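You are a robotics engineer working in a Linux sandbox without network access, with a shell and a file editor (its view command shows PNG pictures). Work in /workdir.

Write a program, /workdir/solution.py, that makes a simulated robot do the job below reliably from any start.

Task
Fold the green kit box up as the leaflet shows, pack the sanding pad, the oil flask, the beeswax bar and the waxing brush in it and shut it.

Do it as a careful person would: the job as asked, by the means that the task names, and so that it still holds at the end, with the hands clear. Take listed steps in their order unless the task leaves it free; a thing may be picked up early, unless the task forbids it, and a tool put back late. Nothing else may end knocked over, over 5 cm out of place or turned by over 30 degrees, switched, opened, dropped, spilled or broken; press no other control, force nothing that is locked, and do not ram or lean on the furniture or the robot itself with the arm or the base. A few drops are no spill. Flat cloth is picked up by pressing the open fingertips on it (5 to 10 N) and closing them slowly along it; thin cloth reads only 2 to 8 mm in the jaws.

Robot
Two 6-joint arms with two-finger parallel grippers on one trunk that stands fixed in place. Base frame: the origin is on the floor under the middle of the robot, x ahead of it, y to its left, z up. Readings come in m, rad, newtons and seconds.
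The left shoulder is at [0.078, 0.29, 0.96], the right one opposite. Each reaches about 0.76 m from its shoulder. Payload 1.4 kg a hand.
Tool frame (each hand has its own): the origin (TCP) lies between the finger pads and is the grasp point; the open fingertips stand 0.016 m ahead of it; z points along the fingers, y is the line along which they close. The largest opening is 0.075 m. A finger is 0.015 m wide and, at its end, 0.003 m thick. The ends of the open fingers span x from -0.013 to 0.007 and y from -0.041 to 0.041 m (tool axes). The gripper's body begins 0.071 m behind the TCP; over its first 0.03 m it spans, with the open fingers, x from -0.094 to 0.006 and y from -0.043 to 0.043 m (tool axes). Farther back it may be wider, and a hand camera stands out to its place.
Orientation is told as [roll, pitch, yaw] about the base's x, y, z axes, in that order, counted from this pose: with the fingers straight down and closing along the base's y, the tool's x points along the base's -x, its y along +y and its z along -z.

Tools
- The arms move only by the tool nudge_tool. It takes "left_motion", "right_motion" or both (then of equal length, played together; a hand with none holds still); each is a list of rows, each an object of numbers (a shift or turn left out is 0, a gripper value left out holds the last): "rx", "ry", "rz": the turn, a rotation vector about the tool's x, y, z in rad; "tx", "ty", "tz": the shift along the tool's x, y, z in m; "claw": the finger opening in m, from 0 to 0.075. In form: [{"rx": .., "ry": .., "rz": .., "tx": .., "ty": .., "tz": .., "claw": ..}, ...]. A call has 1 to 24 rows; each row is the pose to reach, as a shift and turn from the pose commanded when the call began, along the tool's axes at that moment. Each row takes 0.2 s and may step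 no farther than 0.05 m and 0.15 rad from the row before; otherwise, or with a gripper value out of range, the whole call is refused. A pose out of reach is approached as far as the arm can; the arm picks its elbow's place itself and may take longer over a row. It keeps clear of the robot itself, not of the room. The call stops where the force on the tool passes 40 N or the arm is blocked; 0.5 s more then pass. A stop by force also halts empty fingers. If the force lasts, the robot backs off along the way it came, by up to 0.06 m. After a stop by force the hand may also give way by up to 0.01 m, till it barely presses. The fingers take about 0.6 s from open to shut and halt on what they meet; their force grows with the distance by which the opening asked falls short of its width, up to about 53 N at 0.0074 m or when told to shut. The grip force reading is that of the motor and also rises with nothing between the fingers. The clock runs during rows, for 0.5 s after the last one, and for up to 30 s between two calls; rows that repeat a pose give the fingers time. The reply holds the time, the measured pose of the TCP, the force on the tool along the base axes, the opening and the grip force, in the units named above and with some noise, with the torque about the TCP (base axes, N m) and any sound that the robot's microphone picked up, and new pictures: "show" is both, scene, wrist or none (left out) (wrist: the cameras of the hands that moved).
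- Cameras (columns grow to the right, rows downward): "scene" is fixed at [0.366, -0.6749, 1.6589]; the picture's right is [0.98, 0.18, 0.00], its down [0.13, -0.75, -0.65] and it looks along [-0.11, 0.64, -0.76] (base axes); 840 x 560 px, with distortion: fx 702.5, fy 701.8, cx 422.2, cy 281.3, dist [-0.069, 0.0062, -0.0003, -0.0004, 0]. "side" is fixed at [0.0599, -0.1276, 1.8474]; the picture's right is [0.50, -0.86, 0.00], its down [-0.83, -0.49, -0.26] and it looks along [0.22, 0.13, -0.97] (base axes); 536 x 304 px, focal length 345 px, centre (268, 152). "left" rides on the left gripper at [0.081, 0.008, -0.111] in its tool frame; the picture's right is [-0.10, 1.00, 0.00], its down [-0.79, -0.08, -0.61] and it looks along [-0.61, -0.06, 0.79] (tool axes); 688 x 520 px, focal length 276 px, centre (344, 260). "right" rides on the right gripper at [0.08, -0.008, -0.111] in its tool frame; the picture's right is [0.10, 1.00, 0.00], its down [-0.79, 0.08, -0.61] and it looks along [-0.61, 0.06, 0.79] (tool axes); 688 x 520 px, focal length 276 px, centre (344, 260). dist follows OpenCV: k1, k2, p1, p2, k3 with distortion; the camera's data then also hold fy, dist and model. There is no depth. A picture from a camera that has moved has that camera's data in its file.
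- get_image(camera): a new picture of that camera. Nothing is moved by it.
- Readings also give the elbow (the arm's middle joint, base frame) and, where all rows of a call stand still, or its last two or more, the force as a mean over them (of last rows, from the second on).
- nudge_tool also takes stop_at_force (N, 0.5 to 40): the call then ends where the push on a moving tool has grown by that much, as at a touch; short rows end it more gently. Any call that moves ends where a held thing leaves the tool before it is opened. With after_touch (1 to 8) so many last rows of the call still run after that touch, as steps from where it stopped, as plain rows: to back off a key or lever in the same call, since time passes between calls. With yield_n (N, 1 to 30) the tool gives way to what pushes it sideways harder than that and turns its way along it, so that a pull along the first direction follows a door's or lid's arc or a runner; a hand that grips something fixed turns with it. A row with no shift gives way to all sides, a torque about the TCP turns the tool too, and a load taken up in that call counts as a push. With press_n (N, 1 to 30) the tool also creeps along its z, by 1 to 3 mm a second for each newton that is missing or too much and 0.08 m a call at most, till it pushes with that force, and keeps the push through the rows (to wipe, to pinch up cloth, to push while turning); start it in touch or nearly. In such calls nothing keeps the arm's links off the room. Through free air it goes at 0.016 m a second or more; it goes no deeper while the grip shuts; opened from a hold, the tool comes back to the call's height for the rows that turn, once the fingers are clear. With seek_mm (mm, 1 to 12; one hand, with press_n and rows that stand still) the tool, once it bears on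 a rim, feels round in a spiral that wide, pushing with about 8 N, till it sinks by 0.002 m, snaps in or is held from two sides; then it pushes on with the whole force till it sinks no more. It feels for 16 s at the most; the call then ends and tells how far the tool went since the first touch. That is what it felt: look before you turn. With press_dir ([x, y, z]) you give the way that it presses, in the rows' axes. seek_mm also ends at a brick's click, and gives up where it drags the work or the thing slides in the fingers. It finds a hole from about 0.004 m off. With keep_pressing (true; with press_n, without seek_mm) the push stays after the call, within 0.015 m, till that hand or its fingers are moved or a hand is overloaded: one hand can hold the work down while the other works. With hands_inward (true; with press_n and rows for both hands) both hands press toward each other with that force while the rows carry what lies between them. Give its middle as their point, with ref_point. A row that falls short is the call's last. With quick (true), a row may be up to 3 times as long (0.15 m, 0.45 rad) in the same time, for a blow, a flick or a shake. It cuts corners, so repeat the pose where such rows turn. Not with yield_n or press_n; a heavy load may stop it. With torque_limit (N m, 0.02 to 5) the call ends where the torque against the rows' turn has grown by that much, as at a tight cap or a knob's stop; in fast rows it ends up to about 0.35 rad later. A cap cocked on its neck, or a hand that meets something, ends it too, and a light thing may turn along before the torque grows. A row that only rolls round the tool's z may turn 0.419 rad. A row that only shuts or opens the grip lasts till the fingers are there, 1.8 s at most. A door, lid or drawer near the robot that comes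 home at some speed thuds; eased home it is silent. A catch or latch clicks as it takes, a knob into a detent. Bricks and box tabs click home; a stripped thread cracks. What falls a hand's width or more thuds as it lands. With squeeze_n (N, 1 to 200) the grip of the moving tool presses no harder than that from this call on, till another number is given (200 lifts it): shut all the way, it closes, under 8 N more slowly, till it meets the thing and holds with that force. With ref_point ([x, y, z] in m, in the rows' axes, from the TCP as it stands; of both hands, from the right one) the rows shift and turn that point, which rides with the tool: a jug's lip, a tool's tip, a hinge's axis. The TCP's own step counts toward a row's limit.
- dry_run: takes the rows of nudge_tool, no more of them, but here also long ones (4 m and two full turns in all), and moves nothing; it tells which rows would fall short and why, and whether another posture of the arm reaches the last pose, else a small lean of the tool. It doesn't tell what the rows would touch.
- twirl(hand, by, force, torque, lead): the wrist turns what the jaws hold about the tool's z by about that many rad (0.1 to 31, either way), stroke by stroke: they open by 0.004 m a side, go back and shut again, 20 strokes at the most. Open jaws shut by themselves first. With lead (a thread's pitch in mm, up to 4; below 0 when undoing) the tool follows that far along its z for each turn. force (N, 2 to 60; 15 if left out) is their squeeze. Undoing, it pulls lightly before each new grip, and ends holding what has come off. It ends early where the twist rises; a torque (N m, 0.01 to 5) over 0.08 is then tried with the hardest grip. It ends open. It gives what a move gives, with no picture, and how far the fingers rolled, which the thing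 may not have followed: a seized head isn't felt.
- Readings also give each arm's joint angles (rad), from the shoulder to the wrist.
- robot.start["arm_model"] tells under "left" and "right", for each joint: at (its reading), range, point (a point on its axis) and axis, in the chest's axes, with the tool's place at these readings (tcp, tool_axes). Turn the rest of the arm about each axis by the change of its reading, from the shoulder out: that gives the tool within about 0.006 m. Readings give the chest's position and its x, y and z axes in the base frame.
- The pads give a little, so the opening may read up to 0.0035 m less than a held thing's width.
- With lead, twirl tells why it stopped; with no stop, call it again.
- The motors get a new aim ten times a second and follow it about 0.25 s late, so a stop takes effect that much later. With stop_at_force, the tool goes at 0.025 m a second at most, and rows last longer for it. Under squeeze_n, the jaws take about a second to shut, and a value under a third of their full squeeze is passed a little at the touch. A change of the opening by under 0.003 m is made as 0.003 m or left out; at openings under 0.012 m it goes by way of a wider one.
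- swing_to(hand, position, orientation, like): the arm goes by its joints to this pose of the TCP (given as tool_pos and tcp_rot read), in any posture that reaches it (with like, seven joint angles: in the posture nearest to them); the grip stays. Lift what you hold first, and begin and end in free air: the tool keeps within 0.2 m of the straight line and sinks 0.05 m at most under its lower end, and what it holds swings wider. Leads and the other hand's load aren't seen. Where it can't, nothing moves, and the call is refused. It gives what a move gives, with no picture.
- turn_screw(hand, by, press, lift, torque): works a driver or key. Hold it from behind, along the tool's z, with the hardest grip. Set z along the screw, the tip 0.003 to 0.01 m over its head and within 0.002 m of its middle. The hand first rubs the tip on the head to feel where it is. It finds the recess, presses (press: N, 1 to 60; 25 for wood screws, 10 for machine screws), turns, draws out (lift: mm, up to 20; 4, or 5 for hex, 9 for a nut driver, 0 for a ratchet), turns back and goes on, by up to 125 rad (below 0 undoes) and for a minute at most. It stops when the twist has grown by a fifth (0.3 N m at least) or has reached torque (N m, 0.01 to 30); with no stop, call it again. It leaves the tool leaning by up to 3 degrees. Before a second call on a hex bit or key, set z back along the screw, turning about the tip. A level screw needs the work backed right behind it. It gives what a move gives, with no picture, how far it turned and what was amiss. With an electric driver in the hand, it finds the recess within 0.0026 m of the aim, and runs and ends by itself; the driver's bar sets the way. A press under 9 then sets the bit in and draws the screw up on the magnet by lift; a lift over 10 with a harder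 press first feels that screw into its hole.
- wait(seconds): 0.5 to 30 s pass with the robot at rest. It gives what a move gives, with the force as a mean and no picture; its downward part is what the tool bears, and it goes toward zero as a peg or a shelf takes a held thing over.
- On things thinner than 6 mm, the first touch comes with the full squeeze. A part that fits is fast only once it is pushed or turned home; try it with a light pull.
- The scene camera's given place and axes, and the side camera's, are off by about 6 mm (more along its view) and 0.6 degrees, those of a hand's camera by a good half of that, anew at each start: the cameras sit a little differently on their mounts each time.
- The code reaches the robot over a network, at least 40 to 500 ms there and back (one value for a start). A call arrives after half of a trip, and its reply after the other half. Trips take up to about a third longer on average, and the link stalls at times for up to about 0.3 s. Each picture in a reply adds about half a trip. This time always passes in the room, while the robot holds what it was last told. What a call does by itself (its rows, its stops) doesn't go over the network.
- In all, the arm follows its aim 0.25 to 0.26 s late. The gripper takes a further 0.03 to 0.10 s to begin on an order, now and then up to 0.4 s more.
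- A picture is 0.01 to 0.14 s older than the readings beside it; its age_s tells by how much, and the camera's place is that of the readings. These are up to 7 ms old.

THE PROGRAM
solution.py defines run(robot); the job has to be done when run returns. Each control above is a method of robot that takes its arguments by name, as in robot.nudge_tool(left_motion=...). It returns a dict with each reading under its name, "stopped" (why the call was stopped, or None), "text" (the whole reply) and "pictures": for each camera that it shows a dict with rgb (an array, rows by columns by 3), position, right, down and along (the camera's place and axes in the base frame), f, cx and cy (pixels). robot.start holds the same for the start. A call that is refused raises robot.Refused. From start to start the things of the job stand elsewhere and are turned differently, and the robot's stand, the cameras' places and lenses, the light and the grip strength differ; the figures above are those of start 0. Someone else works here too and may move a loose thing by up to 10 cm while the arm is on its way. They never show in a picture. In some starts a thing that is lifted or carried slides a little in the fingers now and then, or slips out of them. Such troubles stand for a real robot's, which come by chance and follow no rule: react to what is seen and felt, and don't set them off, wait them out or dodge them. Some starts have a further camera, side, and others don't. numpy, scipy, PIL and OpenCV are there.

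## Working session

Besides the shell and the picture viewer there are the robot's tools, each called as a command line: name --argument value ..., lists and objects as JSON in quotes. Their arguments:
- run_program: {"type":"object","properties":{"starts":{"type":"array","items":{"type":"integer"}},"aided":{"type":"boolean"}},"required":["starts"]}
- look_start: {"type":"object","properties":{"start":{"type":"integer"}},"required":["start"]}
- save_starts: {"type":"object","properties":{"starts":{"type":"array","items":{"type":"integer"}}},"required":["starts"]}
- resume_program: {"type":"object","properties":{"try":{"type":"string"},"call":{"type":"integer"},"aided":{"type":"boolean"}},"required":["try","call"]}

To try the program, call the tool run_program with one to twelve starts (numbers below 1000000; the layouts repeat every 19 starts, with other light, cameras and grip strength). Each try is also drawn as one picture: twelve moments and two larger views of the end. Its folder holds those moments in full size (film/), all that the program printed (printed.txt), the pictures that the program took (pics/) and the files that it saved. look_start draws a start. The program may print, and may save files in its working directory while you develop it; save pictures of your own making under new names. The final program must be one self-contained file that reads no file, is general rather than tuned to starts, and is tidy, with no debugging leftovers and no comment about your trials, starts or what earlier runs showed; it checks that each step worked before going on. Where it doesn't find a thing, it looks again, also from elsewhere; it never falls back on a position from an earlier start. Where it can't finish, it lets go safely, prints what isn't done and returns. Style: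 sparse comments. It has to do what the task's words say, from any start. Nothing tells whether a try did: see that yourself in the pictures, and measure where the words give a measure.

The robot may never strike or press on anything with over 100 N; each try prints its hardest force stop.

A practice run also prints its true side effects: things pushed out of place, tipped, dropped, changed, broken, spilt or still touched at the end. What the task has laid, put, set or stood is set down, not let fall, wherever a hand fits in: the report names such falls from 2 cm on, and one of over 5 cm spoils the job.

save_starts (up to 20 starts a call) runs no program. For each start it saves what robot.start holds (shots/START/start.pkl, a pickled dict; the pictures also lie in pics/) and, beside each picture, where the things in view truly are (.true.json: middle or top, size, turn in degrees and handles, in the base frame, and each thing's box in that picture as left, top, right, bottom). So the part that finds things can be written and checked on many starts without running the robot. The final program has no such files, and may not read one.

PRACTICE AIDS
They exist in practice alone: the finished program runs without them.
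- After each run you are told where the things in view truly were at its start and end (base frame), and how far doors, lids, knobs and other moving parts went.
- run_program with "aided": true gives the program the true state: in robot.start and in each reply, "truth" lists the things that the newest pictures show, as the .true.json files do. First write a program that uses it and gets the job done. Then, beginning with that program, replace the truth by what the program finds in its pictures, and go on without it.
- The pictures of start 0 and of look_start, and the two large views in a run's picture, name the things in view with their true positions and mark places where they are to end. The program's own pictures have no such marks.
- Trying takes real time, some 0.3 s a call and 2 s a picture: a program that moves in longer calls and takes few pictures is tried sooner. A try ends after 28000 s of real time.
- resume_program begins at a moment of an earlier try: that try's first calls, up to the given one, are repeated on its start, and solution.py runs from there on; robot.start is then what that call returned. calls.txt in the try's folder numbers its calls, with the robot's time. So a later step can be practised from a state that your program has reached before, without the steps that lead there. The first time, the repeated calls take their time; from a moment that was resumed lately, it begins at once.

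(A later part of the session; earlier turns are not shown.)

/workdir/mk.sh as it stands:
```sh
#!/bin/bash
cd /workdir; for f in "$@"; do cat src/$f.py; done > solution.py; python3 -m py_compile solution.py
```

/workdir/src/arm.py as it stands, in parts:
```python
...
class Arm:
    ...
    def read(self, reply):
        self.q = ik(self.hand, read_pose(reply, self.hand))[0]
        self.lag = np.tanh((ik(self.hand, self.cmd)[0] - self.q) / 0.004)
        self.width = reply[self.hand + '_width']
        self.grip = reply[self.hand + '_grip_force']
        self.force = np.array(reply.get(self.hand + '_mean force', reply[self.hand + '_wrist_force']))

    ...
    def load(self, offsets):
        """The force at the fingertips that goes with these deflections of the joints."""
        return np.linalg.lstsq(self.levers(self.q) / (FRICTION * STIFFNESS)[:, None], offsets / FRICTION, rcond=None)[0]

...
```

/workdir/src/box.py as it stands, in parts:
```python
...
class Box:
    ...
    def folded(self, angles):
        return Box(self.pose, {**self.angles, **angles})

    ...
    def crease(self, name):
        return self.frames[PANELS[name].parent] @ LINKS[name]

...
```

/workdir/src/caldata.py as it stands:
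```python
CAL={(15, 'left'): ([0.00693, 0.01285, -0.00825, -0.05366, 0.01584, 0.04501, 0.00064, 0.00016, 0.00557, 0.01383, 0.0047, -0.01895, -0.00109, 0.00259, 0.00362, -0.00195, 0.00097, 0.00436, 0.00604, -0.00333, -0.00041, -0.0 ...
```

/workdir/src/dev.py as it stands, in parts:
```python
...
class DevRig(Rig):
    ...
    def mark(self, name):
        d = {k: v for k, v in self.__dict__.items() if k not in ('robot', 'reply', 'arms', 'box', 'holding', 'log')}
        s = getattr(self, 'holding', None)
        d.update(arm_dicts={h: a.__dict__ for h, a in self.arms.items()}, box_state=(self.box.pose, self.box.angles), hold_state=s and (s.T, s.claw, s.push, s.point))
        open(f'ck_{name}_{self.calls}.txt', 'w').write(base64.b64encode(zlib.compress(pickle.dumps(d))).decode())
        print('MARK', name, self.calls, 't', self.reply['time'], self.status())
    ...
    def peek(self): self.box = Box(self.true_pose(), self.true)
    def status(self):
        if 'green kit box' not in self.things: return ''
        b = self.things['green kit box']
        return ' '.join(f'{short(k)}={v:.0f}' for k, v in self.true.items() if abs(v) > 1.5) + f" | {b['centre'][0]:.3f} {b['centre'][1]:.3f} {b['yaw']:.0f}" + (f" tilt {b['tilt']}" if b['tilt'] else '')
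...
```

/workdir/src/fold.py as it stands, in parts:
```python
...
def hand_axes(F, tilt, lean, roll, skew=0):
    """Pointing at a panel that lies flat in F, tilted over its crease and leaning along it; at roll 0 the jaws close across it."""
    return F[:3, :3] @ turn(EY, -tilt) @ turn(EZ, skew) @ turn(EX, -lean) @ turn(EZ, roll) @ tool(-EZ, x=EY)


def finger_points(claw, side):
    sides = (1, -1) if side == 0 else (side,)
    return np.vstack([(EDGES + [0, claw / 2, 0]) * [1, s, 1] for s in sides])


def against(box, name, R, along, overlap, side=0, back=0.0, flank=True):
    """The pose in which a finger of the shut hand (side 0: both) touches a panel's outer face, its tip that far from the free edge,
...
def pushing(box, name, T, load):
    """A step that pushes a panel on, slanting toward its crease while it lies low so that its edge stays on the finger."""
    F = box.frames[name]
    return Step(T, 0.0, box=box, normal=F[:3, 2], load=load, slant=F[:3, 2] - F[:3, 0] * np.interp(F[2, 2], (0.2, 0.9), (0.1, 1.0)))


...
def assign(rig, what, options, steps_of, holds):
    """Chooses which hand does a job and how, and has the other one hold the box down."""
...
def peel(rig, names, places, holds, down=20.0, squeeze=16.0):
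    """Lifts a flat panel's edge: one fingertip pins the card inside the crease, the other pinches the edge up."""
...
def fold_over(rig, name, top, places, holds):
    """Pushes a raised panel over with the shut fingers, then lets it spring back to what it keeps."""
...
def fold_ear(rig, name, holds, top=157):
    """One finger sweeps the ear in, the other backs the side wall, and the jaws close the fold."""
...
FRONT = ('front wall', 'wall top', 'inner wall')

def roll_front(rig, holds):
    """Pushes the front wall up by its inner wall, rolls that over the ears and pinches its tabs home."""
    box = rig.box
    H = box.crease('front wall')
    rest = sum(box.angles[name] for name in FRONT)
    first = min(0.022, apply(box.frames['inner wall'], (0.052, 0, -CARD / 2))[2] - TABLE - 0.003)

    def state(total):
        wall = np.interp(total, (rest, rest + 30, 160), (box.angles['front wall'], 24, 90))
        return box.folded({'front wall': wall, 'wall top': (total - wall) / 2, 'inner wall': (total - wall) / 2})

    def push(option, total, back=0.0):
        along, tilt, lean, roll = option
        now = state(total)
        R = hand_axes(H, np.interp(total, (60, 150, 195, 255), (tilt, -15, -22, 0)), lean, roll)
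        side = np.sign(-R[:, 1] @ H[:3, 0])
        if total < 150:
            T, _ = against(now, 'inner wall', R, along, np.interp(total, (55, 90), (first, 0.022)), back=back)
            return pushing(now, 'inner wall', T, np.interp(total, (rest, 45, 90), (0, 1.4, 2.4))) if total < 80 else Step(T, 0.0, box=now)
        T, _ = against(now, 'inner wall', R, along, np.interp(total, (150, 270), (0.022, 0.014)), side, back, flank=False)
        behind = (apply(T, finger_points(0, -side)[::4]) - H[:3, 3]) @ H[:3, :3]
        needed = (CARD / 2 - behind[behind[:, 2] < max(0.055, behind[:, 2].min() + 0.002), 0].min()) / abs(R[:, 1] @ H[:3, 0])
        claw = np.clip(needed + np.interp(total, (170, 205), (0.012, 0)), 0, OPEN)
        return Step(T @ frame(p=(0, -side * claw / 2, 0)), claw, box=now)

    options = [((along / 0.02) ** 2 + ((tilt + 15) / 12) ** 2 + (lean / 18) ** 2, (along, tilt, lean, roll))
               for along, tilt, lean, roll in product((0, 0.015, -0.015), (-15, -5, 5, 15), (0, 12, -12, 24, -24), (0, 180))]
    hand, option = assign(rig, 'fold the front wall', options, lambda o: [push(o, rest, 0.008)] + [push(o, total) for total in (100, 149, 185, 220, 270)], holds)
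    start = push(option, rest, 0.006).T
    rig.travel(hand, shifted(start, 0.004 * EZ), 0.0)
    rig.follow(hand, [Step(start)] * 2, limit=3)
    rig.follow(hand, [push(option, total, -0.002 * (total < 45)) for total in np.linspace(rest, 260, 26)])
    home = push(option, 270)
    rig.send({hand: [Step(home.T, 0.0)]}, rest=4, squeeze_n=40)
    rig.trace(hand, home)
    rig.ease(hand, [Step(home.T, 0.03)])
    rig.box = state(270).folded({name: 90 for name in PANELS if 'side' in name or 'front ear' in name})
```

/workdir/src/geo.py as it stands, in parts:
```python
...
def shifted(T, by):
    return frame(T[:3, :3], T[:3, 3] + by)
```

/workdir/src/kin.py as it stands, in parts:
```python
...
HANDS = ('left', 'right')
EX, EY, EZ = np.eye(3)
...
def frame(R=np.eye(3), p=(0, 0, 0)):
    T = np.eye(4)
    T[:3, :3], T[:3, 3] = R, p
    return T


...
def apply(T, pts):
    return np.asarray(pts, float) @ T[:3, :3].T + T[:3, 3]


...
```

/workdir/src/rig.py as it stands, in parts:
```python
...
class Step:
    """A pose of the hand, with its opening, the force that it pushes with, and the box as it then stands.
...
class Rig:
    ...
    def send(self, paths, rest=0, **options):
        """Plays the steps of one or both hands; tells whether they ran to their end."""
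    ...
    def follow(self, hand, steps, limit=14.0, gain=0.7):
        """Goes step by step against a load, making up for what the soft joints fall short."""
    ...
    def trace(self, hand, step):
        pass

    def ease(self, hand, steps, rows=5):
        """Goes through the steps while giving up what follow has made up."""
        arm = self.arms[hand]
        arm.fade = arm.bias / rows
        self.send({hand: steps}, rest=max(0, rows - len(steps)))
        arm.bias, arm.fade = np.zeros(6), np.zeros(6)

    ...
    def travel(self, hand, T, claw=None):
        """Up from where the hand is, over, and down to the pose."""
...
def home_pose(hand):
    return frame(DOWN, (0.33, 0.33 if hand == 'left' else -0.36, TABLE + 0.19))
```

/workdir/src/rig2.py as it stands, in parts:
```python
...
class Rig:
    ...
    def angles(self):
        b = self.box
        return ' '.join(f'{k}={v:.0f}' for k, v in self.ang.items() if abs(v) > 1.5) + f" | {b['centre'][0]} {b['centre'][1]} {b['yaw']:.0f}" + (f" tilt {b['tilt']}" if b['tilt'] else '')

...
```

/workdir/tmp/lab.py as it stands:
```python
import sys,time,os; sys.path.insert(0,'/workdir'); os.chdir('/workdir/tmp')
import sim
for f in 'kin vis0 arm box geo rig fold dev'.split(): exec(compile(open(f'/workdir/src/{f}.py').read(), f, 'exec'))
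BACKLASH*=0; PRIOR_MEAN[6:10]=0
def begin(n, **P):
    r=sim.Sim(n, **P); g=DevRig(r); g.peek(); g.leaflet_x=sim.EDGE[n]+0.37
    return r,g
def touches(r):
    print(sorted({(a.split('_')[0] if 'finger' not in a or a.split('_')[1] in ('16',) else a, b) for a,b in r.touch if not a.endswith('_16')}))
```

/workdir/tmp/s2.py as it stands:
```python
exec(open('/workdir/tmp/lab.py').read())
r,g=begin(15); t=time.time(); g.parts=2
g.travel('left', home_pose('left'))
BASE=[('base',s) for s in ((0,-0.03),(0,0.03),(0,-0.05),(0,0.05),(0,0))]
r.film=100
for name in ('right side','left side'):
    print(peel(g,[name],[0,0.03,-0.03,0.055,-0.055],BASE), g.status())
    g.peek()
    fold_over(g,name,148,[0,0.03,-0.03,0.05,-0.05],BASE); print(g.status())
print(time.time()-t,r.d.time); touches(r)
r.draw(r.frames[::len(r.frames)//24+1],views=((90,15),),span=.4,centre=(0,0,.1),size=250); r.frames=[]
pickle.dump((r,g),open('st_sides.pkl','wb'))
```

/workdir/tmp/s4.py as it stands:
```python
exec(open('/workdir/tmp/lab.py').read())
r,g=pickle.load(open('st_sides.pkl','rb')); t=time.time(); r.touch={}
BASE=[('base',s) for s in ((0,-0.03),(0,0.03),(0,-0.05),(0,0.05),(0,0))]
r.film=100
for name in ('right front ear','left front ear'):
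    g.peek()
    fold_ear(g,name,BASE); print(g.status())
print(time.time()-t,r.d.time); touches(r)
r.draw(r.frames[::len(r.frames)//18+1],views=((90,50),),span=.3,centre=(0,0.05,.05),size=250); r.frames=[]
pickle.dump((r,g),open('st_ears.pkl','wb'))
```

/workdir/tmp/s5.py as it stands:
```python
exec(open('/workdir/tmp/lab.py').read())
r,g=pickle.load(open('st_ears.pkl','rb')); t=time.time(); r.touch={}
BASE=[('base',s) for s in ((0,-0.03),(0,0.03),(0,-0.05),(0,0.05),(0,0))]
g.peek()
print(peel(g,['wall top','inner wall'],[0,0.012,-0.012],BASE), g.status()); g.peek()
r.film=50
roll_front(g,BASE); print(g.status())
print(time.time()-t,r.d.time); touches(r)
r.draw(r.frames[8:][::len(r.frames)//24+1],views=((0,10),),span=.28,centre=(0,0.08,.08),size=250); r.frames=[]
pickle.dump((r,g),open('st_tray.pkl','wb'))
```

View /workdir/start0/pics/000_scene.png

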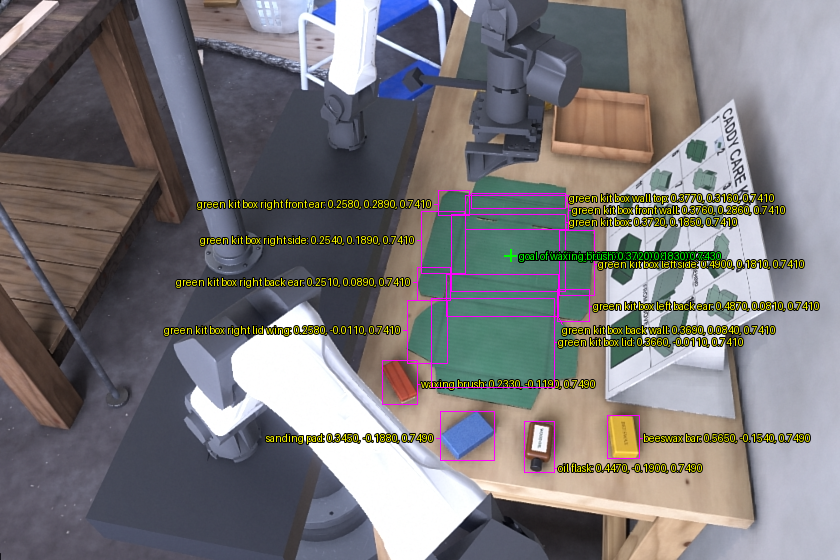

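```bash
cd /workdir; cat tmp/cal.py tmp/offcal.py old/e1.py; python3 -c "
import json;d=json.load(open('shots/15/pics/000_scene.true.json')) if __import__('os').path.exists('shots/15/pics/000_scene.true.json') else None;print(json.dumps(d)[:5000])"; ls shots/15 shots/15/pics
```

```text
import sys,pickle
exec(open('src/kin.py').read()+open('src/vis0.py').read())
np.set_printoptions(precision=1,suppress=True,linewidth=170)
P,N,I=outline_samples()
out=[]; seg={}
ims=[]
for r in ('003_start15','003_start9'):
    L=pickle.load(open(f'runs/{r}/log.pkl','rb'))
    B=box_frame(L[0]['reply']['truth'])
    for h in HANDS:
      pics=[(e,e['reply']['pictures'][h]) for e in L[1:] if h in e['reply']['pictures']]
      corr=np.eye(4)
      for e,p in pics:
        g,im=greenness(p['rgb'])
        mask=np.zeros(g.shape,'f4')
        w=e['reply'][h+'_width']
        T=read_pose(e['reply'],h); C0=cam_pose(p)
        for s in (1,-1):
            pts=np.array([(x,s*(w/2+y),z) for x,y,z in [(.009,-.002,.018),(-.013,-.002,.018),(.009,.005,.018),(-.013,.005,.018),(.009,-.002,-.075),(.009,.03,-.075),(-.095,-.002,-.06),(-.095,.03,-.06),(.009,.024,-.04)]])
            cv2.fillConvexPoly(mask,cv2.convexHull(project(p,C0,apply(T,pts))[0].astype('i4')),1)
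        mask[335:,130:580]=1; mask=cv2.dilate(mask,np.ones((13,13)))
        C,ok,res,tgt,n,cov=fit_flat(p,inv(B)@C0@corr,P,N,mask=mask)
        Cw=B@C; D=Cw@inv(C0)
        Tt=D@T
        good=np.abs(res)<1
        print(r[4:],h,ok.sum(),good.sum(),'dpos',(Tt-T)[:3,3]*1000,'drot',deg(logm(D[:3,:3])),'tool',deg(logm((inv(T)@Tt)[:3,:3])),'sd',np.sqrt(np.diag(cov))[3:]*1000)
        if good.mean()>0.7:
            out.append(dict(run=r,h=h,T=T,Tt=Tt,C0=C0,C=Cw,cov=cov,cmd=e['cmd'][h],p=p,B=B,ok=ok,tgt=tgt,n=n,w=w)); corr=inv(C0)@Cw
        if len(ims)<4:
            v=p['rgb'].copy(); v[mask>0]//=2
            for u in project(p,C,P)[0]: cv2.circle(v,tuple(np.clip(u,-999,999).round().astype(int)),1,(255,0,0),-1)
            ims.append(v)
cv2.imwrite('tmp/a.png',np.vstack([np.hstack(ims[:2]),np.hstack(ims[2:])])[...,::-1])
pickle.dump(out,open('tmp/cal.pkl','wb'))
import sys,pickle
exec(open('src/kin.py').read()+open('src/vis0.py').read()+open('src/arm.py').read())
np.set_printoptions(precision=1,suppress=True,linewidth=170)
out=pickle.load(open('tmp/cal.pkl','rb'))
tips={('003_start15','left'):[(201,97),(237,93),(213,93)],('003_start15','right'):[(155,71),(241,74),(203,72)],('003_start9','left'):[(201,123),(191,121),(200,126)],('003_start9','right'):[(191,76),(239,81),(216,77)]}
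CAL={}
for run in ('003_start15','003_start9'):
  L=pickle.load(open(f'runs/{run}/log.pkl','rb'))
  for h in HANDS:
    a=Arm(h,L[0]['reply'])
    O=[o for o in out if o['run']==run and o['h']==h]
    for o in O:
        o['q']=ik(h,o['T'])[0]; o['lag']=np.tanh((ik(h,o['cmd'])[0]-o['q'])/.004); o['g']=gravity_torques(h,o['q']); o['M']=inv(o['T'])@o['C0']
        o['W']=np.linalg.cholesky(np.linalg.inv(o['cov']*0.3+np.diag([1e-6]*3+[.0004**2]*3))).T
    TP=[];TU=[]
    for (op,s),t in zip(((1,-1),(1,1),(0,1)),tips[run,h]):
        o=[o for o in O if (o['w']>0.04)==op][0]
        uv=project(o['p'],o['M'],np.array([0.005,s*o['w']/2,0.016]))[0]; u0=(uv-[30,12]).astype(int)
        TU.append(u0+np.array(t)/6-.5); TP.append([0.004,op*s*(o['w']/2+.0013),0.016])
    def dev(x):
        r=[]
        for o in O:
            D=inv(o['C'])@a.true_pose(o['q'],o['lag'],x,o['g'])@a.camera_mount(x); r.append(np.r_[logm(D[:3,:3]),D[:3,3]])
        return np.array(r)
    tr=lambda x:(project(O[0]['p'],a.camera_mount(x),np.array(TP))[0]-TU).ravel()
    def res(x): return np.r_[np.concatenate([o['W']@d for o,d in zip(O,dev(x))]),(x-PRIOR_MEAN)/PRIOR_SD,tr(x)/0.4]
    r=least_squares(res,PRIOR_MEAN,x_scale=PRIOR_SD)
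    print(run,h,r.cost,r.x*1000,tr(r.x),np.sqrt((dev(r.x)[:,3:]**2).mean(0))*1000)
    CAL[int(run[9:]),h]=(r.x.round(5).tolist(),a.mount.round(6).tolist())
open('src/caldata.py','w').write('\nCAL='+repr(CAL)+'\n')

def run(robot):
    g = Rig(robot)
    rng = np.random.default_rng(1)
    b = robot.start['truth'][0]; c = np.array(b['centre'])
    print(b)
    park = {'left': frame(rpy(0,0,0), [0.28, 0.42, 0.93]), 'right': frame(rpy(0,0,0), [0.28, -0.42, 0.93])}
    g.go('left', park['left']); g.go('right', park['right'])
    for h in HANDS:
        s = 1 if h == 'left' else -1
        n = 0
        while n < 16:
            p = np.r_[c[:2] + [rng.uniform(-0.1, 0.02), rng.uniform(-0.15, 0.12)], rng.uniform(0.82, 0.93)]
            u = unit(np.r_[(p - BASES[h])[:2], 0]); v = np.cross(EZ, u)
            R = expm(-v * rng.uniform(-0.15, 0.7)) @ expm(u * rng.uniform(-0.5, 0.5)) @ tool(-EZ, -u) @ expm(EZ * rng.uniform(-1.4, 1.4))
            T = frame(R, p); q, short = ik(h, T)
            if short > -0.01 or (q < Q_LOW + .05).any() or (q > Q_HIGH - .05).any(): continue
            pts = apply(T, [[-0.1, 0.06, -0.07], [-0.1, -0.06, -0.07], [0.1, 0, -0.11]])
            if pts[:, 0].max() > c[0] + 0.14 or pts[:, 2].min() < 0.8: continue
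            q0 = ik(h, g.cmd[h])[0]
            m = int(np.abs(q - q0).sum() / 0.13) + 2
            path = [fk(h, q0 + (q - q0) * t) for t in np.arange(1, m + 1) / m]
            if min(P[2, 3] for P in path) < 0.8: continue
            path2 = []; A = g.cmd[h]
            for P in path: path2 += g.line(A, P, 0.045, 0.14); A = P
            g.send({h: path2 + [T] * 2}, {h: 0.075 if n % 2 else 0.0}, show='wrist')
            n += 1
        g.go(h, frame(g.cmd[h][:3,:3], g.cmd[h][:3,3] + [-0.03, s*0.1, 0.03])); g.go(h, park[h])
    # single joint steps
    h = 'left'
    g.go(h, frame(rpy(0,0,0), [0.36, 0.2, 0.85]))
    q = ik(h, g.cmd[h])[0]
    for step in (0.004, 0.012):
      for sg in [1]*7 + [-1]*7:
        q = q + sg * step * np.array([1, 1, -1, 1, 1, 1]); g.send({h: [fk(h, q)] * 2})
    g.log.insert(0, dict(cmd=None, reply=robot.start))
    g.save()
{"time_s": 0.0, "things": [{"name": "green kit box", "centre": [0.437, 0.067, 0.741], "size": [0.183, 0.148, 0.003], "yaw": 166.0, "tilt": 0, "foot_top_z": [0.74, 0.743], "box": [371, 321, 476, 401]}, {"name": "sanding pad", "centre": [0.413, -0.312, 0.749], "size": [0.066, 0.04, 0.018], "yaw": 79.0, "tilt": 0, "foot_top_z": [0.74, 0.758], "box": [395, 186, 414, 213]}, {"name": "green kit box inside", "top": [0.437, 0.066, 0.743], "size": [0.156, 0.111], "yaw": 166.0}, {"name": "oil flask", "centre": [0.683, -0.333, 0.749], "size": [0.071, 0.036, 0.019], "yaw": 162.0, "tilt": 0, "foot_top_z": [0.74, 0.759], "box": [262, 200, 297, 218]}, {"name": "beeswax bar", "centre": [0.541, -0.334, 0.749], "size": [0.06, 0.034, 0.018], "yaw": 72.0, "tilt": 0, "foot_top_z": [0.74, 0.758], "box": [335, 187, 355, 214]}, {"name": "waxing brush", "centre": [0.314, -0.339, 0.749], "size": [0.068, 0.028, 0.019], "yaw": -85.0, "tilt": 0, "foot_top_z":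 [0.74, 0.759], "box": [437, 170, 457, 197]}, {"name": "green kit box right back ear", "centre": [0.298, -0.001, 0.741], "handles": [[0.297, -0.024, 0.741]], "moves": "turns", "axis": [-0.97, 0.24, 0.0], "pivot": [0.305, 0.027, 0.741], "now": 0.0, "shut_open": [90.0, 0.0], "box": [477, 300, 503, 329]}, {"name": "green kit box right lid wing", "centre": [0.285, -0.1, 0.741], "handles": [[0.266, -0.109, 0.741]], "moves": "turns", "axis": [0.24, 0.97, 0.0], "pivot": [0.305, -0.102, 0.741], "now": 0.0, "shut_open": [90.0, 0.0], "box": [474, 258, 497, 299]}, {"name": "green kit box right side", "centre": [0.322, 0.096, 0.741], "moves": "turns", "axis": [0.24, 0.97, 0.0], "pivot": [0.348, 0.089, 0.741], "now": 0.0, "shut_open": [90.0, 0.0], "box": [475, 328, 505, 402]}, {"name": "green kit box lid flap", "centre": [0.368, -0.211, 0.741], "handles": [[0.364, -0.226, 0.741]], "moves": "turns", "axis": [-0.97, 0.24, 0.0], "pivot": [0.373, -0.19, 0.741], "now": 0.0, "shut_open": [90.0, 0.0], "box": [394, 224, 472, 244]}, {"name": "green kit box back wall", "centre": [0.413, -0.031, 0.741], "moves": "turns", "axis": [-0.97, 0.24, 0.0], "pivot": [0.419, -0.005, 0.741], "now": -0.0, "shut_open": [90.0, 0.0], "box": [380, 297, 476, 326]}, {"name": "green kit box lid", "centre": [0.39, -0.123, 0.741], "moves": "turns", "axis": [-0.97, 0.24, 0.0], "pivot": [0.406, -0.056, 0.741], "now": -0.0, "shut_open": [90.0, 0.0], "box": [384, 240, 475, 302]}, {"name": "green kit box right front ear", "centre": [0.347, 0.193, 0.741], "handles": [[0.356, 0.214, 0.741]], "moves": "turns", "axis": [0.97, -0.24, 0.0], "pivot": [0.339, 0.165, 0.741], "now": -0.0, "shut_open": [90.0, 0.0], "box": [476, 399, 504, 435]}, {"name": "green kit box left lid wing", "centre": [0.493, -0.152, 0.741], "handles": [[0.506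, -0.169, 0.741]], "moves": "turns", "axis": [-0.24, -0.97, 0.0], "pivot": [0.474, -0.144, 0.741], "now": 0.0, "shut_open": [90.0, 0.0], "box": [365, 243, 391, 294]}, {"name": "green kit box left back ear", "centre": [0.527, -0.058, 0.741], "handles": [[0.512, -0.078, 0.741]], "moves": "turns", "axis": [-0.97, 0.24, 0.0], "pivot": [0.535, -0.03, 0.741], "now": 0.0, "shut_open": [90.0, 0.0], "box": [353, 294, 381, 323]}, {"name": "green kit box front wall", "centre": [0.461, 0.165, 0.741], "moves": "turns", "axis": [0.97, -0.24, 0.0], "pivot": [0.455, 0.139, 0.741], "now": -0.0, "shut_open": [90.0, 0.0], "box": [366, 395, 476, 432]}]}
shots/15:
pics
start.pkl

shots/15/pics:
000_left.json
000_left.png
000_left.true.json
000_right.json
000_right.png
000_right.true.json
000_scene.json
000_scene.png
000_scene.true.json
000_side.json
000_side.png
000_side.true.json
```

```bash
cd /workdir; python3 - <<'E'
s=open('src/fold.py').read()
i=s.index("def roll_front")
s=s[:i]+'''def roll_front(rig, holds):
    """Pushes the front wall up by its inner wall, rolls that over the ears and pinches its tabs home."""
    box = rig.box
    H = box.crease('front wall')
    rest = sum(box.angles[name] for name in FRONT)
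    first = min(0.016, apply(box.frames['inner wall'], (0.052, 0, -CARD / 2))[2] - TABLE - 0.003)

    def state(total):
        wall = np.interp(total, (rest, rest + 30, 145, 163), (box.angles['front wall'], 24, 72, 90))
        return box.folded({'front wall': wall, 'wall top': (total - wall) / 2, 'inner wall': (total - wall) / 2})

    def push(option, total, back=0.0):
        along, tilt, lean, roll, steep = option
        now = state(total)
        R = hand_axes(H, np.interp(total, (50, 135, 170, 225, 270), (tilt, -steep, -steep, -12, 12)), lean, roll)
        side = np.sign(-R[:, 1] @ H[:3, 0])
        overlap = np.interp(total, (55, 90), (first, 0.016))
        T, _ = against(now, 'inner wall', R, along, overlap, side, back, flank=total < 90)
        if total < 110:
            return pushing(now, 'inner wall', T, np.interp(total, (rest, 45, 110), (0, 1.4, 2.8)))
        behind = (apply(T, finger_points(0, -side)[::2]) - H[:3, 3]) @ H[:3, :3]
        needed = (CARD / 2 - behind[behind[:, 2] < max(0.055, behind[:, 2].min() + 0.002), 0].min()) / abs(R[:, 1] @ H[:3, 0])
        claw = np.interp(total, (110, 135), (0, 0.06))
        if total > 140:
            claw = min(0.06, trailing_gap(now, T, side))
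        step = pushing(now, 'inner wall', T @ frame(p=(0, -side * claw / 2, 0)), np.interp(total, (110, 180, 225, 270), (2.8, 5, 4.5, 1)))
        step.claw, step.push = claw, -H[:3, 0] * np.interp(total, (140, 163), (0, 7.0))
        if total > 163:
            step.normal = step.slant = -EZ
        return step

    def trailing_gap(now, T, side):
        F = now.frames['front wall']
        p = (apply(T, finger_points(0, -side)) - F[:3, 3]) @ F[:3, :3]
        way = -side * T[:3, 1] @ F[:3, :3]
        gap = (p[:, 2] + CARD / 2) / -way[2]
        reach = p[:, 0] + gap * way[0]
        return max(0.0, gap[reach < max(0.0545, reach.min() + 0.001)].max())

    options = [((along / 0.02) ** 2 + ((tilt + 15) / 12) ** 2 + (lean / 18) ** 2 + ((50 - steep) / 6) ** 2, (along, tilt, lean, roll, steep))
               for along, tilt, lean, roll, steep in product((0, 0.015, -0.015), (-15, -5, 5, 15), (0, 12, -12, 24, -24), (0, 180), (50, 43))]
    hand, option = assign(rig, 'fold the front wall', options, lambda o: [push(o, rest, 0.008)] + [push(o, total) for total in (100, 139, 165, 220, 270)], holds)
    start = push(option, rest, 0.006).T
    rig.travel(hand, shifted(start, 0.004 * EZ), 0.0)
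    rig.follow(hand, [Step(start)] * 2, limit=3)
    totals = np.r_[np.linspace(rest, 135, 13), 145, 151, 157, 163, 163, np.arange(172, 271, 12)]
    rig.follow(hand, [push(option, total, -0.002 * (total < 45)) for total in totals])
    home = push(option, 270)
    rig.send({hand: [Step(home.T, 0.0, home.push * 0.5)]}, rest=4, squeeze_n=40)
    rig.trace(hand, home)
    rig.ease(hand, [Step(home.T, 0.03)])
    rig.box = state(270).folded({name: 90 for name in PANELS if 'side' in name or 'front ear' in name})
'''
s=s.replace('''        behind = (apply(T, finger_points(0, -side)[::2]) - H[:3, 3]) @ H[:3, :3]
        needed = (CARD / 2 - behind[behind[:, 2] < max(0.055, behind[:, 2].min() + 0.002), 0].min()) / abs(R[:, 1] @ H[:3, 0])
''','')
open('src/fold.py','w').write(s)
E
sed -i 's/fold_over(g,name,148/fold_over(g,name,160/' tmp/s2.py; python3 tmp/s2.py | cut -c1-190 | tail -32; python3 tmp/s4.py | cut -c1-190 | tail -34
```

```text
   l rs:160 err [ 2.4  0.  11.1] load [  5.   -1.6 -19.4] w -2/0 g 45 rs=145 rfe=-6 rbe=-7 | 0.436 0.067 166
rs=80 | 0.436 0.067 166
r lift the left side ((-0.03, -38, 180, 0, 50), ('base', (0, 0.03), 152, 38, 225)) cost 3.1 reach 0.0 {}
   r  err [-2.6  1.9 -0.5] load [ 0.1 -0.6  0.7] w 70/-1 g 0 rs=80 | 0.436 0.067 166
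   r  err [-0.6  0.2 -0.5] load [ 0.1 -0.5  0.6] w 70/-1 g 0 rs=80 | 0.436 0.067 166
   r ls:27 err [ 5.7  0.1 -0.9] load [  0.5  -0.6 -18.2] w 51/-1 g 16 ls=25 rs=80 | 0.439 0.067 166
   r ls:50 err [ 8.3 -0.6 -0.6] load [ -6.   -5.3 -12.5] w 48/-1 g 16 ls=45 rs=80 | 0.439 0.066 166
True ls=17 rs=80 | 0.439 0.066 166
r fold the left side ((-0.05, 5, -42, 90), None) cost 0.6 reach 0.1 {}
   r  err [-0.1 -2.3 -1.7] load [-0.1  0.4 -0.3] w -2/-1 g 45 ls=17 rs=80 | 0.439 0.066 166
   r  err [-0.  -2.2 -1.7] load [-0.1  0.7 -0.5] w -2/-1 g 45 ls=17 rs=80 | 0.439 0.066 166
   r  err [3.2 2.4 4.3] load [-0.3  0.3 -0.4] w -2/0 g 45 ls=17 rs=80 | 0.439 0.066 166
   r ls:26 err [3.2 2.4 3.3] load [-0.7  0.2 -0.3] w -2/0 g 45 ls=25 rs=80 | 0.439 0.066 166
   r ls:35 err [2.3 2.4 2.1] load [-1.3  0.1 -0.1] w -2/0 g 45 ls=32 rs=80 | 0.439 0.066 166
   r ls:44 err [2.9 2.4 2.2] load [-2.   0.1 -0.1] w -2/0 g 45 ls=41 rs=80 | 0.439 0.066 166
   r ls:53 err [3.1 2.3 0.9] load [-2.5 -0.1  0.1] w -2/0 g 45 ls=47 rs=80 | 0.439 0.066 166
   r ls:62 err [4.8 2.3 2.2] load [-3.2 -0.1 -0.1] w -2/0 g 45 ls=54 rs=80 | 0.439 0.066 166
   r ls:71 err [6.  2.3 4.8] load [-3.8  0.4 -0.7] w -2/0 g 45 ls=63 rs=80 | 0.439 0.066 166
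   r ls:79 err [6.6 2.4 7.7] load [-4.3  1.  -1.3] w -2/0 g 45 ls=71 rs=80 | 0.439 0.066 166
   r ls:88 err [-1.6  2.6 11.7] load [-5.4  2.6 -3.8] w -2/0 g 45 ls=89 rs=80 | 0.439 0.066 166
   r ls:97 err [ 0.5  2.6 11.4] load [-5.8  2.4 -4.6] w -2/0 g 45 ls=95 rs=80 | 0.439 0.066 166
   r ls:106 err [-0.1  2.7 10.8] load [-6.   2.3 -5.6] w -2/0 g 45 ls=102 rs=80 | 0.439 0.066 166
   r ls:115 err [-4.6  2.9  8.7] load [-5.6  2.  -6.5] w -2/0 g 45 ls=115 rs=80 | 0.439 0.066 166
   r ls:124 err [-7.9  3.   5.5] load [-4.8  1.7 -7.5] w -2/0 g 45 ls=128 rs=80 | 0.439 0.066 166
   r ls:133 err [-7.1  3.   4.8] load [-4.1  1.5 -8.4] w -2/0 g 45 ls=135 rs=80 | 0.439 0.066 166
   r ls:142 err [-4.3  3.1  6.7] load [ -3.3   2.  -10.1] w -2/0 g 45 ls=138 lfe=-2 lbe=-2 rs=80 | 0.439 0.066 166
   r ls:151 err [-2.6  3.1  8.4] load [ -2.3   2.7 -12.1] w -2/0 g 45 ls=142 lfe=-4 lbe=-5 rs=80 | 0.439 0.066 166
   r ls:160 err [-0.1  3.1 12.3] load [ -1.    3.8 -15.1] w -2/0 g 45 ls=143 lfe=-5 lbe=-5 rs=80 | 0.439 0.066 166
   r ls:160 err [ 0.   3.1 12.2] load [ -1.4   3.7 -16.2] w -2/0 g 45 ls=143 lfe=-5 lbe=-5 rs=80 | 0.439 0.066 166
ls=79 rs=80 | 0.439 0.066 166
45.60650157928467 109.69999999992574
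[]
l fold the right front ear (((-10, 0), 12, -1), ('base', (0, -0.03), -118, 38, 180)) cost 0.5 reach 0.0 {}
   l  err [-0.  -0.6  0.3] load [ 0.1  0.1 -0.4] w -2/0 g 45 ls=79 rs=80 | 0.439 0.066 166
   l rfe:14 err [-2.3 -0.7 -0.6] load [ 0.5  0.  -0.4] w -2/0 g 45 ls=79 rs=82 rfe=9 | 0.439 0.066 166
   l rfe:29 err [-2.3  0.5 -1. ] load [ 0.9 -0.3 -0.7] w 24/24 g 0 ls=79 rs=85 rfe=23 | 0.439 0.066 166
   l rfe:43 err [-2.2  1.7 -1.8] load [ 1.  -0.7 -0.3] w 33/33 g 0 ls=79 rs=85 rfe=36 | 0.440 0.066 166
   l rfe:57 err [-1.7  2.4 -2. ] load [ 1.1 -1.1  0. ] w 41/41 g 0 ls=79 rs=84 rfe=51 | 0.440 0.066 166
   l rfe:71 err [-1.   2.5 -1.6] load [ 1.1 -1.5  0.2] w 47/47 g 0 ls=79 rs=83 rfe=67 | 0.440 0.066 166
   l rfe:86 err [-0.3  2.6 -1.1] load [ 1.1 -2.   0.3] w 50/50 g 0 ls=79 rs=82 rfe=82 | 0.440 0.066 166
   l rfe:100 err [ 0.9  3.1 -0.7] load [ 0.9 -2.6  0.3] w 48/48 g 0 ls=79 rs=82 rfe=95 | 0.440 0.066 166
   l rfe:114 err [ 2.2  4.3 -0.8] load [ 0.4 -3.1  1.4] w 42/42 g 0 ls=79 rs=82 rfe=108 | 0.440 0.066 166
   l rfe:128 err [ 0.1  4.9 -1.9] load [ 0.8 -4.4 -0. ] w 34/34 g 0 ls=79 rs=87 rfe=125 | 0.440 0.066 166
   l rfe:143 err [ 1.9  7.1 -0.3] load [ 0.8 -6.  -0.7] w 26/26 g 0 ls=79 rs=85 rfe=135 | 0.440 0.066 166
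   l rfe:157 err [ 2.2 10.5 -0.2] load [ 1.7 -9.  -3.8] w 18/18 g 2 ls=79 rs=86 rfe=148 | 0.440 0.066 166
   l rfe:157 err [ 2.2  8.4 -0.5] load [ 1.1 -7.9 -2.4] w 18/18 g 2 ls=79 rs=85 rfe=150 | 0.440 0.066 166
ls=79 rs=80 rfe=83 | 0.440 0.066 166
l fold the left front ear (((30, 16), 12, 1), None) cost 3.2 reach 0.0 {}
   l  err [1.3 0.4 2. ] load [-0.  -0.1 -0.3] w -2/0 g 45 ls=79 rs=80 rfe=83 | 0.440 0.066 166
   l lfe:14 err [1.  0.3 0.6] load [-0.1 -0.1 -0.4] w -2/0 g 45 ls=80 lfe=4 rs=80 rfe=83 | 0.440 0.066 166
   l lfe:29 err [1.8 0.6 1.5] load [-0.2 -0.2 -1. ] w 26/26 g 0 ls=83 lfe=16 rs=80 rfe=83 | 0.440 0.066 166
   l lfe:43 err [ 1.7  1.4 -1.6] load [-0.9 -0.2  0.4] w 43/43 g 0 ls=85 lfe=35 rs=80 rfe=83 | 0.440 0.066 166
   l lfe:57 err [ 0.8  2.  -2.1] load [-1.3 -0.3  1.1] w 54/54 g 0 ls=83 lfe=53 rs=80 rfe=83 | 0.440 0.066 166
   l lfe:71 err [1.2 2.8 0.9] load [-1.2 -0.7  1.1] w 61/61 g 0 ls=80 lfe=68 rs=80 rfe=83 | 0.440 0.066 166
   l lfe:86 err [-0.1  5.2 -0.4] load [-0.8 -1.6  0.3] w 62/63 g 0 ls=82 lfe=79 rs=80 rfe=83 | 0.440 0.066 166
   l lfe:100 err [-1.5  3.6 -0.5] load [-0.4 -2.   0. ] w 59/59 g 0 ls=81 lfe=96 rs=80 rfe=83 | 0.440 0.066 166
   l lfe:114 err [-1.9  3.1 -0.7] load [-0.1 -2.4 -0.3] w 52/52 g 0 ls=81 lfe=110 rs=80 rfe=83 | 0.440 0.066 166
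   l lfe:128 err [-1.7  3.4  0.1] load [ 0.3 -3.  -1. ] w 44/44 g 0 ls=82 lfe=125 rs=80 rfe=83 | 0.440 0.066 166
   l lfe:143 err [-1.6  4.2  2.3] load [ 1.  -3.8 -2.4] w 36/36 g 0 ls=82 lfe=138 rs=80 rfe=83 | 0.440 0.066 166
   l lfe:157 err [-3.7  2.3  2.2] load [ 2.  -4.3 -3.2] w 27/27 g 1 ls=81 lfe=152 rs=80 rfe=83 | 0.440 0.066 166
   l lfe:157 err [ 0.1 -1.3  1.3] load [ 1.7 -3.9 -2.7] w 27/27 g 1 ls=78 lfe=157 rs=80 rfe=83 | 0.440 0.066 166
ls=79 lfe=87 rs=80 rfe=83 | 0.440 0.066 166
15.743325471878052 158.90000000003062
[('left finger_-13', 'left front ear'), ('left finger_-13', 'left side'), ('left finger_-13', 'right front ear')]
```

```bash
cd /workdir; python3 tmp/s5.py | cut -c1-190 | tail -34
```

```text
   l  err [ 0.  -0.7 -0.1] load [0.  0.1 0.2] w -2/-1 g 45 iw=10 ls=79 lfe=87 rs=80 rfe=83 | 0.440 0.069 166
   l  err [ 0.  -0.7 -0.1] load [0.  0.2 0.4] w -2/-1 g 45 iw=10 ls=79 lfe=87 rs=80 rfe=83 | 0.440 0.069 166
   l wt:5 iw:5 err [-1.5  3.5 -0.6] load [ 0.2 -0.4 -0.1] w -2/0 g 45 iw=11 ls=79 lfe=87 rs=80 rfe=83 | 0.440 0.069 166
   l fw:8 wt:6 iw:6 err [-1.4  1.2  1.7] load [ 0.3 -0.8 -0.1] w -2/0 g 45 fw=7 wt=5 iw=15 ls=79 lfe=87 rs=80 rfe=83 | 0.440 0.069 166
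   l fw:17 wt:7 iw:7 err [-1.2 -0.1  0.8] load [ 0.2 -0.6  0.1] w -2/0 g 45 fw=11 wt=7 iw=17 ls=79 lfe=87 rs=80 rfe=83 | 0.440 0.069 166
   l fw:25 wt:8 iw:8 err [-1.2  0.1  0.2] load [ 0.2 -0.8  0.3] w -2/0 g 45 fw=17 wt=10 iw=19 ls=79 lfe=87 rs=80 rfe=83 | 0.440 0.069 166
   l fw:29 wt:11 iw:11 err [-1.2  0.3 -1.2] load [ 0.2 -1.   0.8] w -2/0 g 45 fw=23 wt=11 iw=20 ls=79 lfe=87 rs=80 rfe=83 | 0.440 0.069 166
   l fw:34 wt:14 iw:14 err [-1.2  1.6 -0.4] load [ 0.4 -1.5  1. ] w -2/0 g 45 fw=26 wt=16 iw=24 ls=79 lfe=87 rs=80 rfe=83 | 0.440 0.069 166
   l fw:39 wt:17 iw:17 err [-1.2  2.   2. ] load [ 0.6 -2.   0.3] w -2/0 g 45 fw=29 wt=22 iw=27 ls=79 lfe=87 rs=80 rfe=83 | 0.440 0.069 166
   l fw:44 wt:20 iw:20 err [-1.1  0.2  3.9] load [ 0.6 -2.  -0.2] w -2/0 g 45 fw=33 wt=28 iw=29 ls=79 lfe=87 rs=80 rfe=83 | 0.440 0.069 166
   l fw:48 wt:22 iw:22 err [-1.1 -1.   4. ] load [ 0.6 -1.8 -0.5] w -2/0 g 45 fw=36 wt=34 iw=32 ls=79 lfe=87 rs=80 rfe=83 | 0.440 0.069 166
   l fw:53 wt:25 iw:25 err [-1.1 -0.7  2.8] load [ 0.6 -1.8 -0.7] w -2/0 g 45 fw=41 wt=37 iw=33 ls=79 lfe=87 rs=80 rfe=83 | 0.440 0.069 166
   l fw:58 wt:28 iw:28 err [-1.1  2.5  1.8] load [ 0.4 -2.8 -2.1] w 10/10 g 0 fw=44 wt=39 iw=35 ls=79 lfe=87 rs=80 rfe=83 | 0.440 0.069 166
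   l fw:63 wt:31 iw:31 err [-1.3  0.6  0.7] load [ 0.2 -2.7 -2.7] w 35/35 g 0 fw=49 wt=43 iw=37 ls=79 lfe=87 rs=80 rfe=83 | 0.440 0.069 166
   l fw:67 wt:34 iw:34 err [-1.4  0.9 -0.7] load [ 0.  -2.6 -3.2] w 60/60 g 0 fw=53 wt=46 iw=40 ls=79 lfe=87 rs=80 rfe=83 | 0.440 0.069 166
   l fw:72 wt:36 iw:36 err [-1.2  5.2  2.1] load [ 0.8 -5.1 -4.7] w 47/47 g 5 fw=67 wt=39 iw=35 ls=79 lfe=87 rs=80 rfe=84 | 0.440 0.069 166
   l fw:78 wt:36 iw:36 err [-0.8  3.3  2. ] load [ 0.8 -6.3 -5.4] w 51/50 g 4 fw=74 wt=39 iw=35 ls=79 lfe=87 rs=79 rfe=86 | 0.440 0.069 166
   l fw:84 wt:36 iw:36 err [-0.2  1.3  1.5] load [ 0.8 -7.4 -6.3] w 56/55 g 4 fw=82 wt=38 iw=34 ls=79 lfe=88 rs=79 rfe=88 | 0.440 0.069 166
   l fw:90 wt:36 iw:36 err [-0.   2.5  1.2] load [ 0.8 -9.1 -7.4] w 60/60 g 3 fw=86 wt=39 iw=36 ls=79 lfe=92 rs=80 rfe=90 | 0.440 0.069 166
   l fw:90 wt:36 iw:36 err [-0.1  2.4  1.1] load [ 0.6 -9.1 -7.8] w 60/60 g 3 fw=86 wt=39 iw=36 ls=79 lfe=92 rs=80 rfe=90 | 0.440 0.069 166
   l fw:90 wt:41 iw:41 err [-0.3  3.3  5.3] load [ 1.2 -8.5 -9.7] w 60/60 g 1 fw=86 wt=40 iw=37 ls=80 lfe=92 rs=81 rfe=90 | 0.440 0.069 166
   l fw:90 wt:47 iw:47 err [-0.2 -0.5  4.4] load [  0.9  -6.8 -10. ] w 56/56 g 1 fw=90 wt=45 iw=42 ls=81 lfe=98 rs=82 rfe=96 | 0.440 0.069 166
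   l fw:90 wt:53 iw:53 err [-0.2 -0.9  2.6] load [  0.6  -6.3 -10.2] w 50/50 g 1 fw=91 wt=52 iw=49 ls=84 lfe=96 rs=84 rfe=96 | 0.440 0.069 166
   l fw:90 wt:59 iw:59 err [-0.2 -0.9  1.5] load [  0.3  -6.2 -10.5] w 44/44 g 2 fw=91 wt=59 iw=56 ls=85 lfe=95 rs=85 rfe=95 | 0.440 0.069 166
   l fw:90 wt:65 iw:65 err [-0.1 -0.9  1.1] load [  0.   -5.9 -10.5] w 38/38 g 3 fw=91 wt=66 iw=61 ls=87 lfe=94 rs=87 rfe=94 | 0.440 0.069 166
   l fw:90 wt:71 iw:71 err [-0.1 -1.1  1.8] load [  0.   -6.  -10.2] w 33/32 g 6 fw=90 wt=72 iw=66 ls=88 lfe=93 rs=88 rfe=93 | 0.440 0.069 166
   l fw:90 wt:77 iw:77 err [-0.1 -0.5  3. ] load [  0.2  -6.2 -10.7] w 26/25 g 7 fw=88 wt=79 iw=71 ls=88 lfe=90 rs=88 rfe=90 | 0.440 0.068 166
   l fw:90 wt:83 iw:83 err [ 0.  -3.2  4.3] load [  0.3  -5.5 -11. ] w 23/21 g 13 fw=90 wt=77 iw=81 ls=88 lfe=93 rs=88 rfe=92 | 0.440 0.068 166
   l fw:90 wt:89 iw:89 err [ 0.1 -4.2  4.5] load [  0.5  -5.1 -10.7] w 20/18 g 14 fw=90 wt=81 iw=89 ls=89 lfe=92 rs=89 rfe=92 | 0.440 0.068 166
  SOUND ['sound: click']
   l fw:90 wt:90 iw:90 err [ 0.1 -1.6  4.5] load [ 0.7 -1.7 -9.7] w 13/18 g 40 fw=90 wt=86 iw=95 ls=90 lfe=90 rs=90 rfe=90 | 0.440 0.068 166
fw=88 wt=81 iw=82 ls=89 lfe=89 rs=88 rfe=89 | 0.440 0.069 166
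18.94016146659851 221.80000000033095
[('left finger_-13', 'front wall'), ('left finger_-36', 'left front ear')]
```

View /workdir/tmp/a.png

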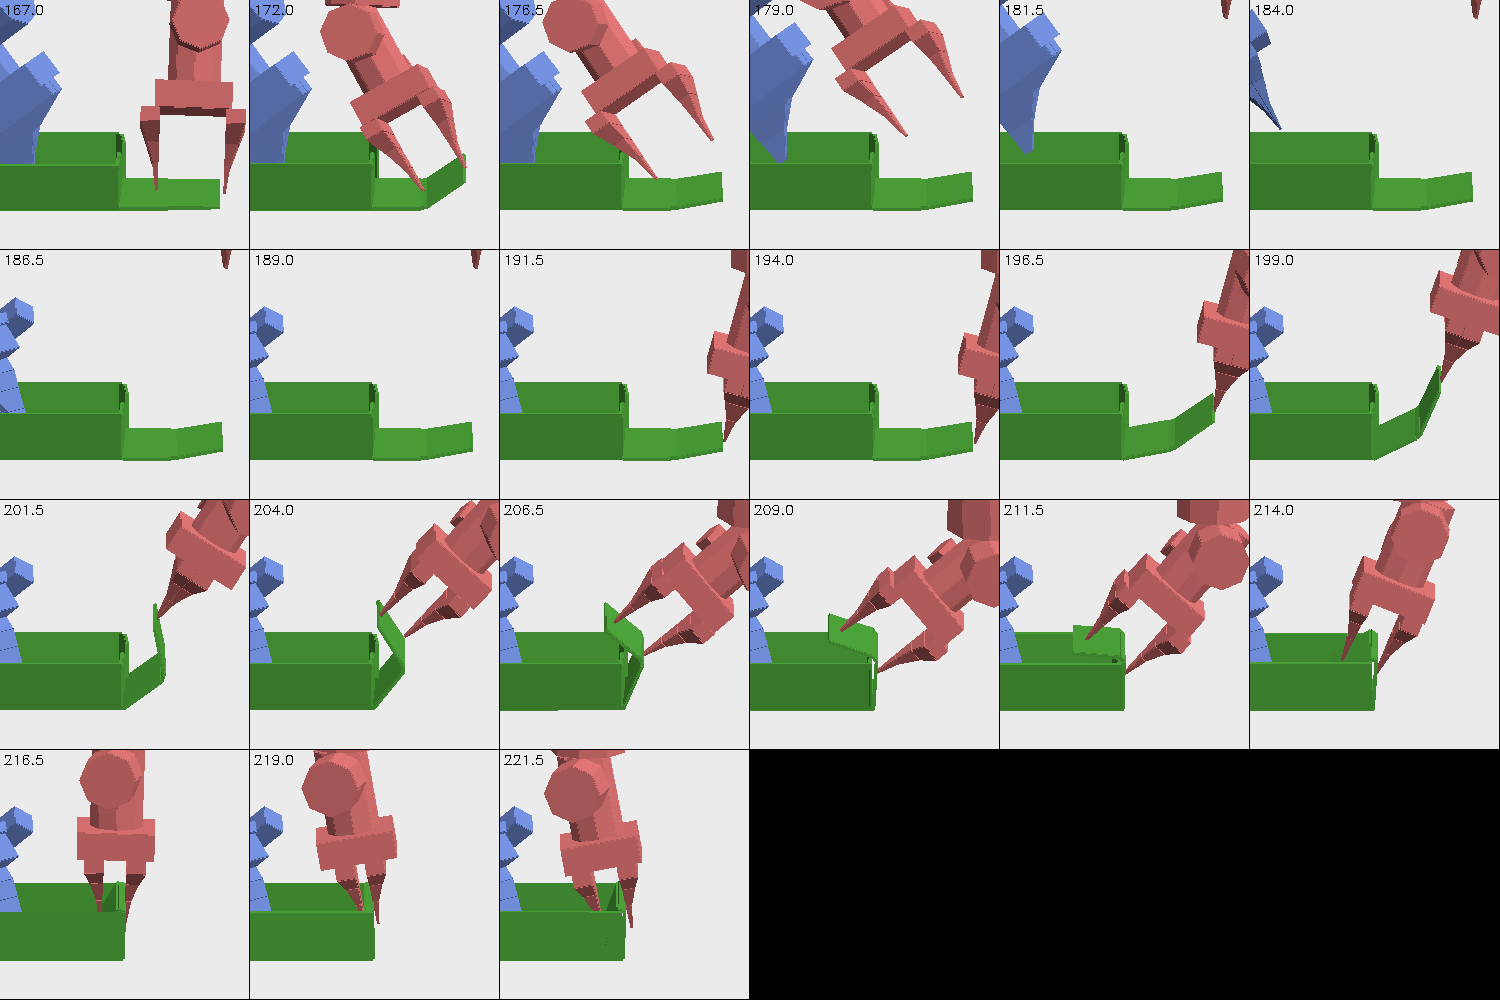

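```bash
cd /workdir; cat > src/p1.py <<'E'

BASE=[('base',s) for s in ((0,-0.03),(0,0.03),(0,-0.05),(0,0.05),(0,0))]
def play(g):
    for h in HANDS: g.arms[h].x=np.array(CAL[15,h][0])
    g.peek(); g.leaflet_x=0.268+0.37; g.parts=1; g.verbose=True
    g.travel('left', home_pose('left')); g.travel('right', home_pose('right'))
    for name in ('right side','left side'):
        print(peel(g,[name],[0,0.03,-0.03,0.055,-0.055],BASE), g.status()); g.peek()
        fold_over(g,name,150,[0,0.03,-0.03,0.05,-0.05],BASE); g.peek()
        g.mark(name.split()[0]+'side')
    for name in ('right front ear','left front ear'):
        fold_ear(g,name,BASE); g.peek()
    g.mark('ears')
    print(peel(g,['wall top','inner wall'],[0,0.012,-0.012],BASE), g.status()); g.peek()
    g.mark('peeled')
    roll_front(g,BASE); g.peek()
    g.mark('tray')
E
./mk.sh kin vis0 arm box geo rig fold dev caldata p1
```

```text
(no output)
```

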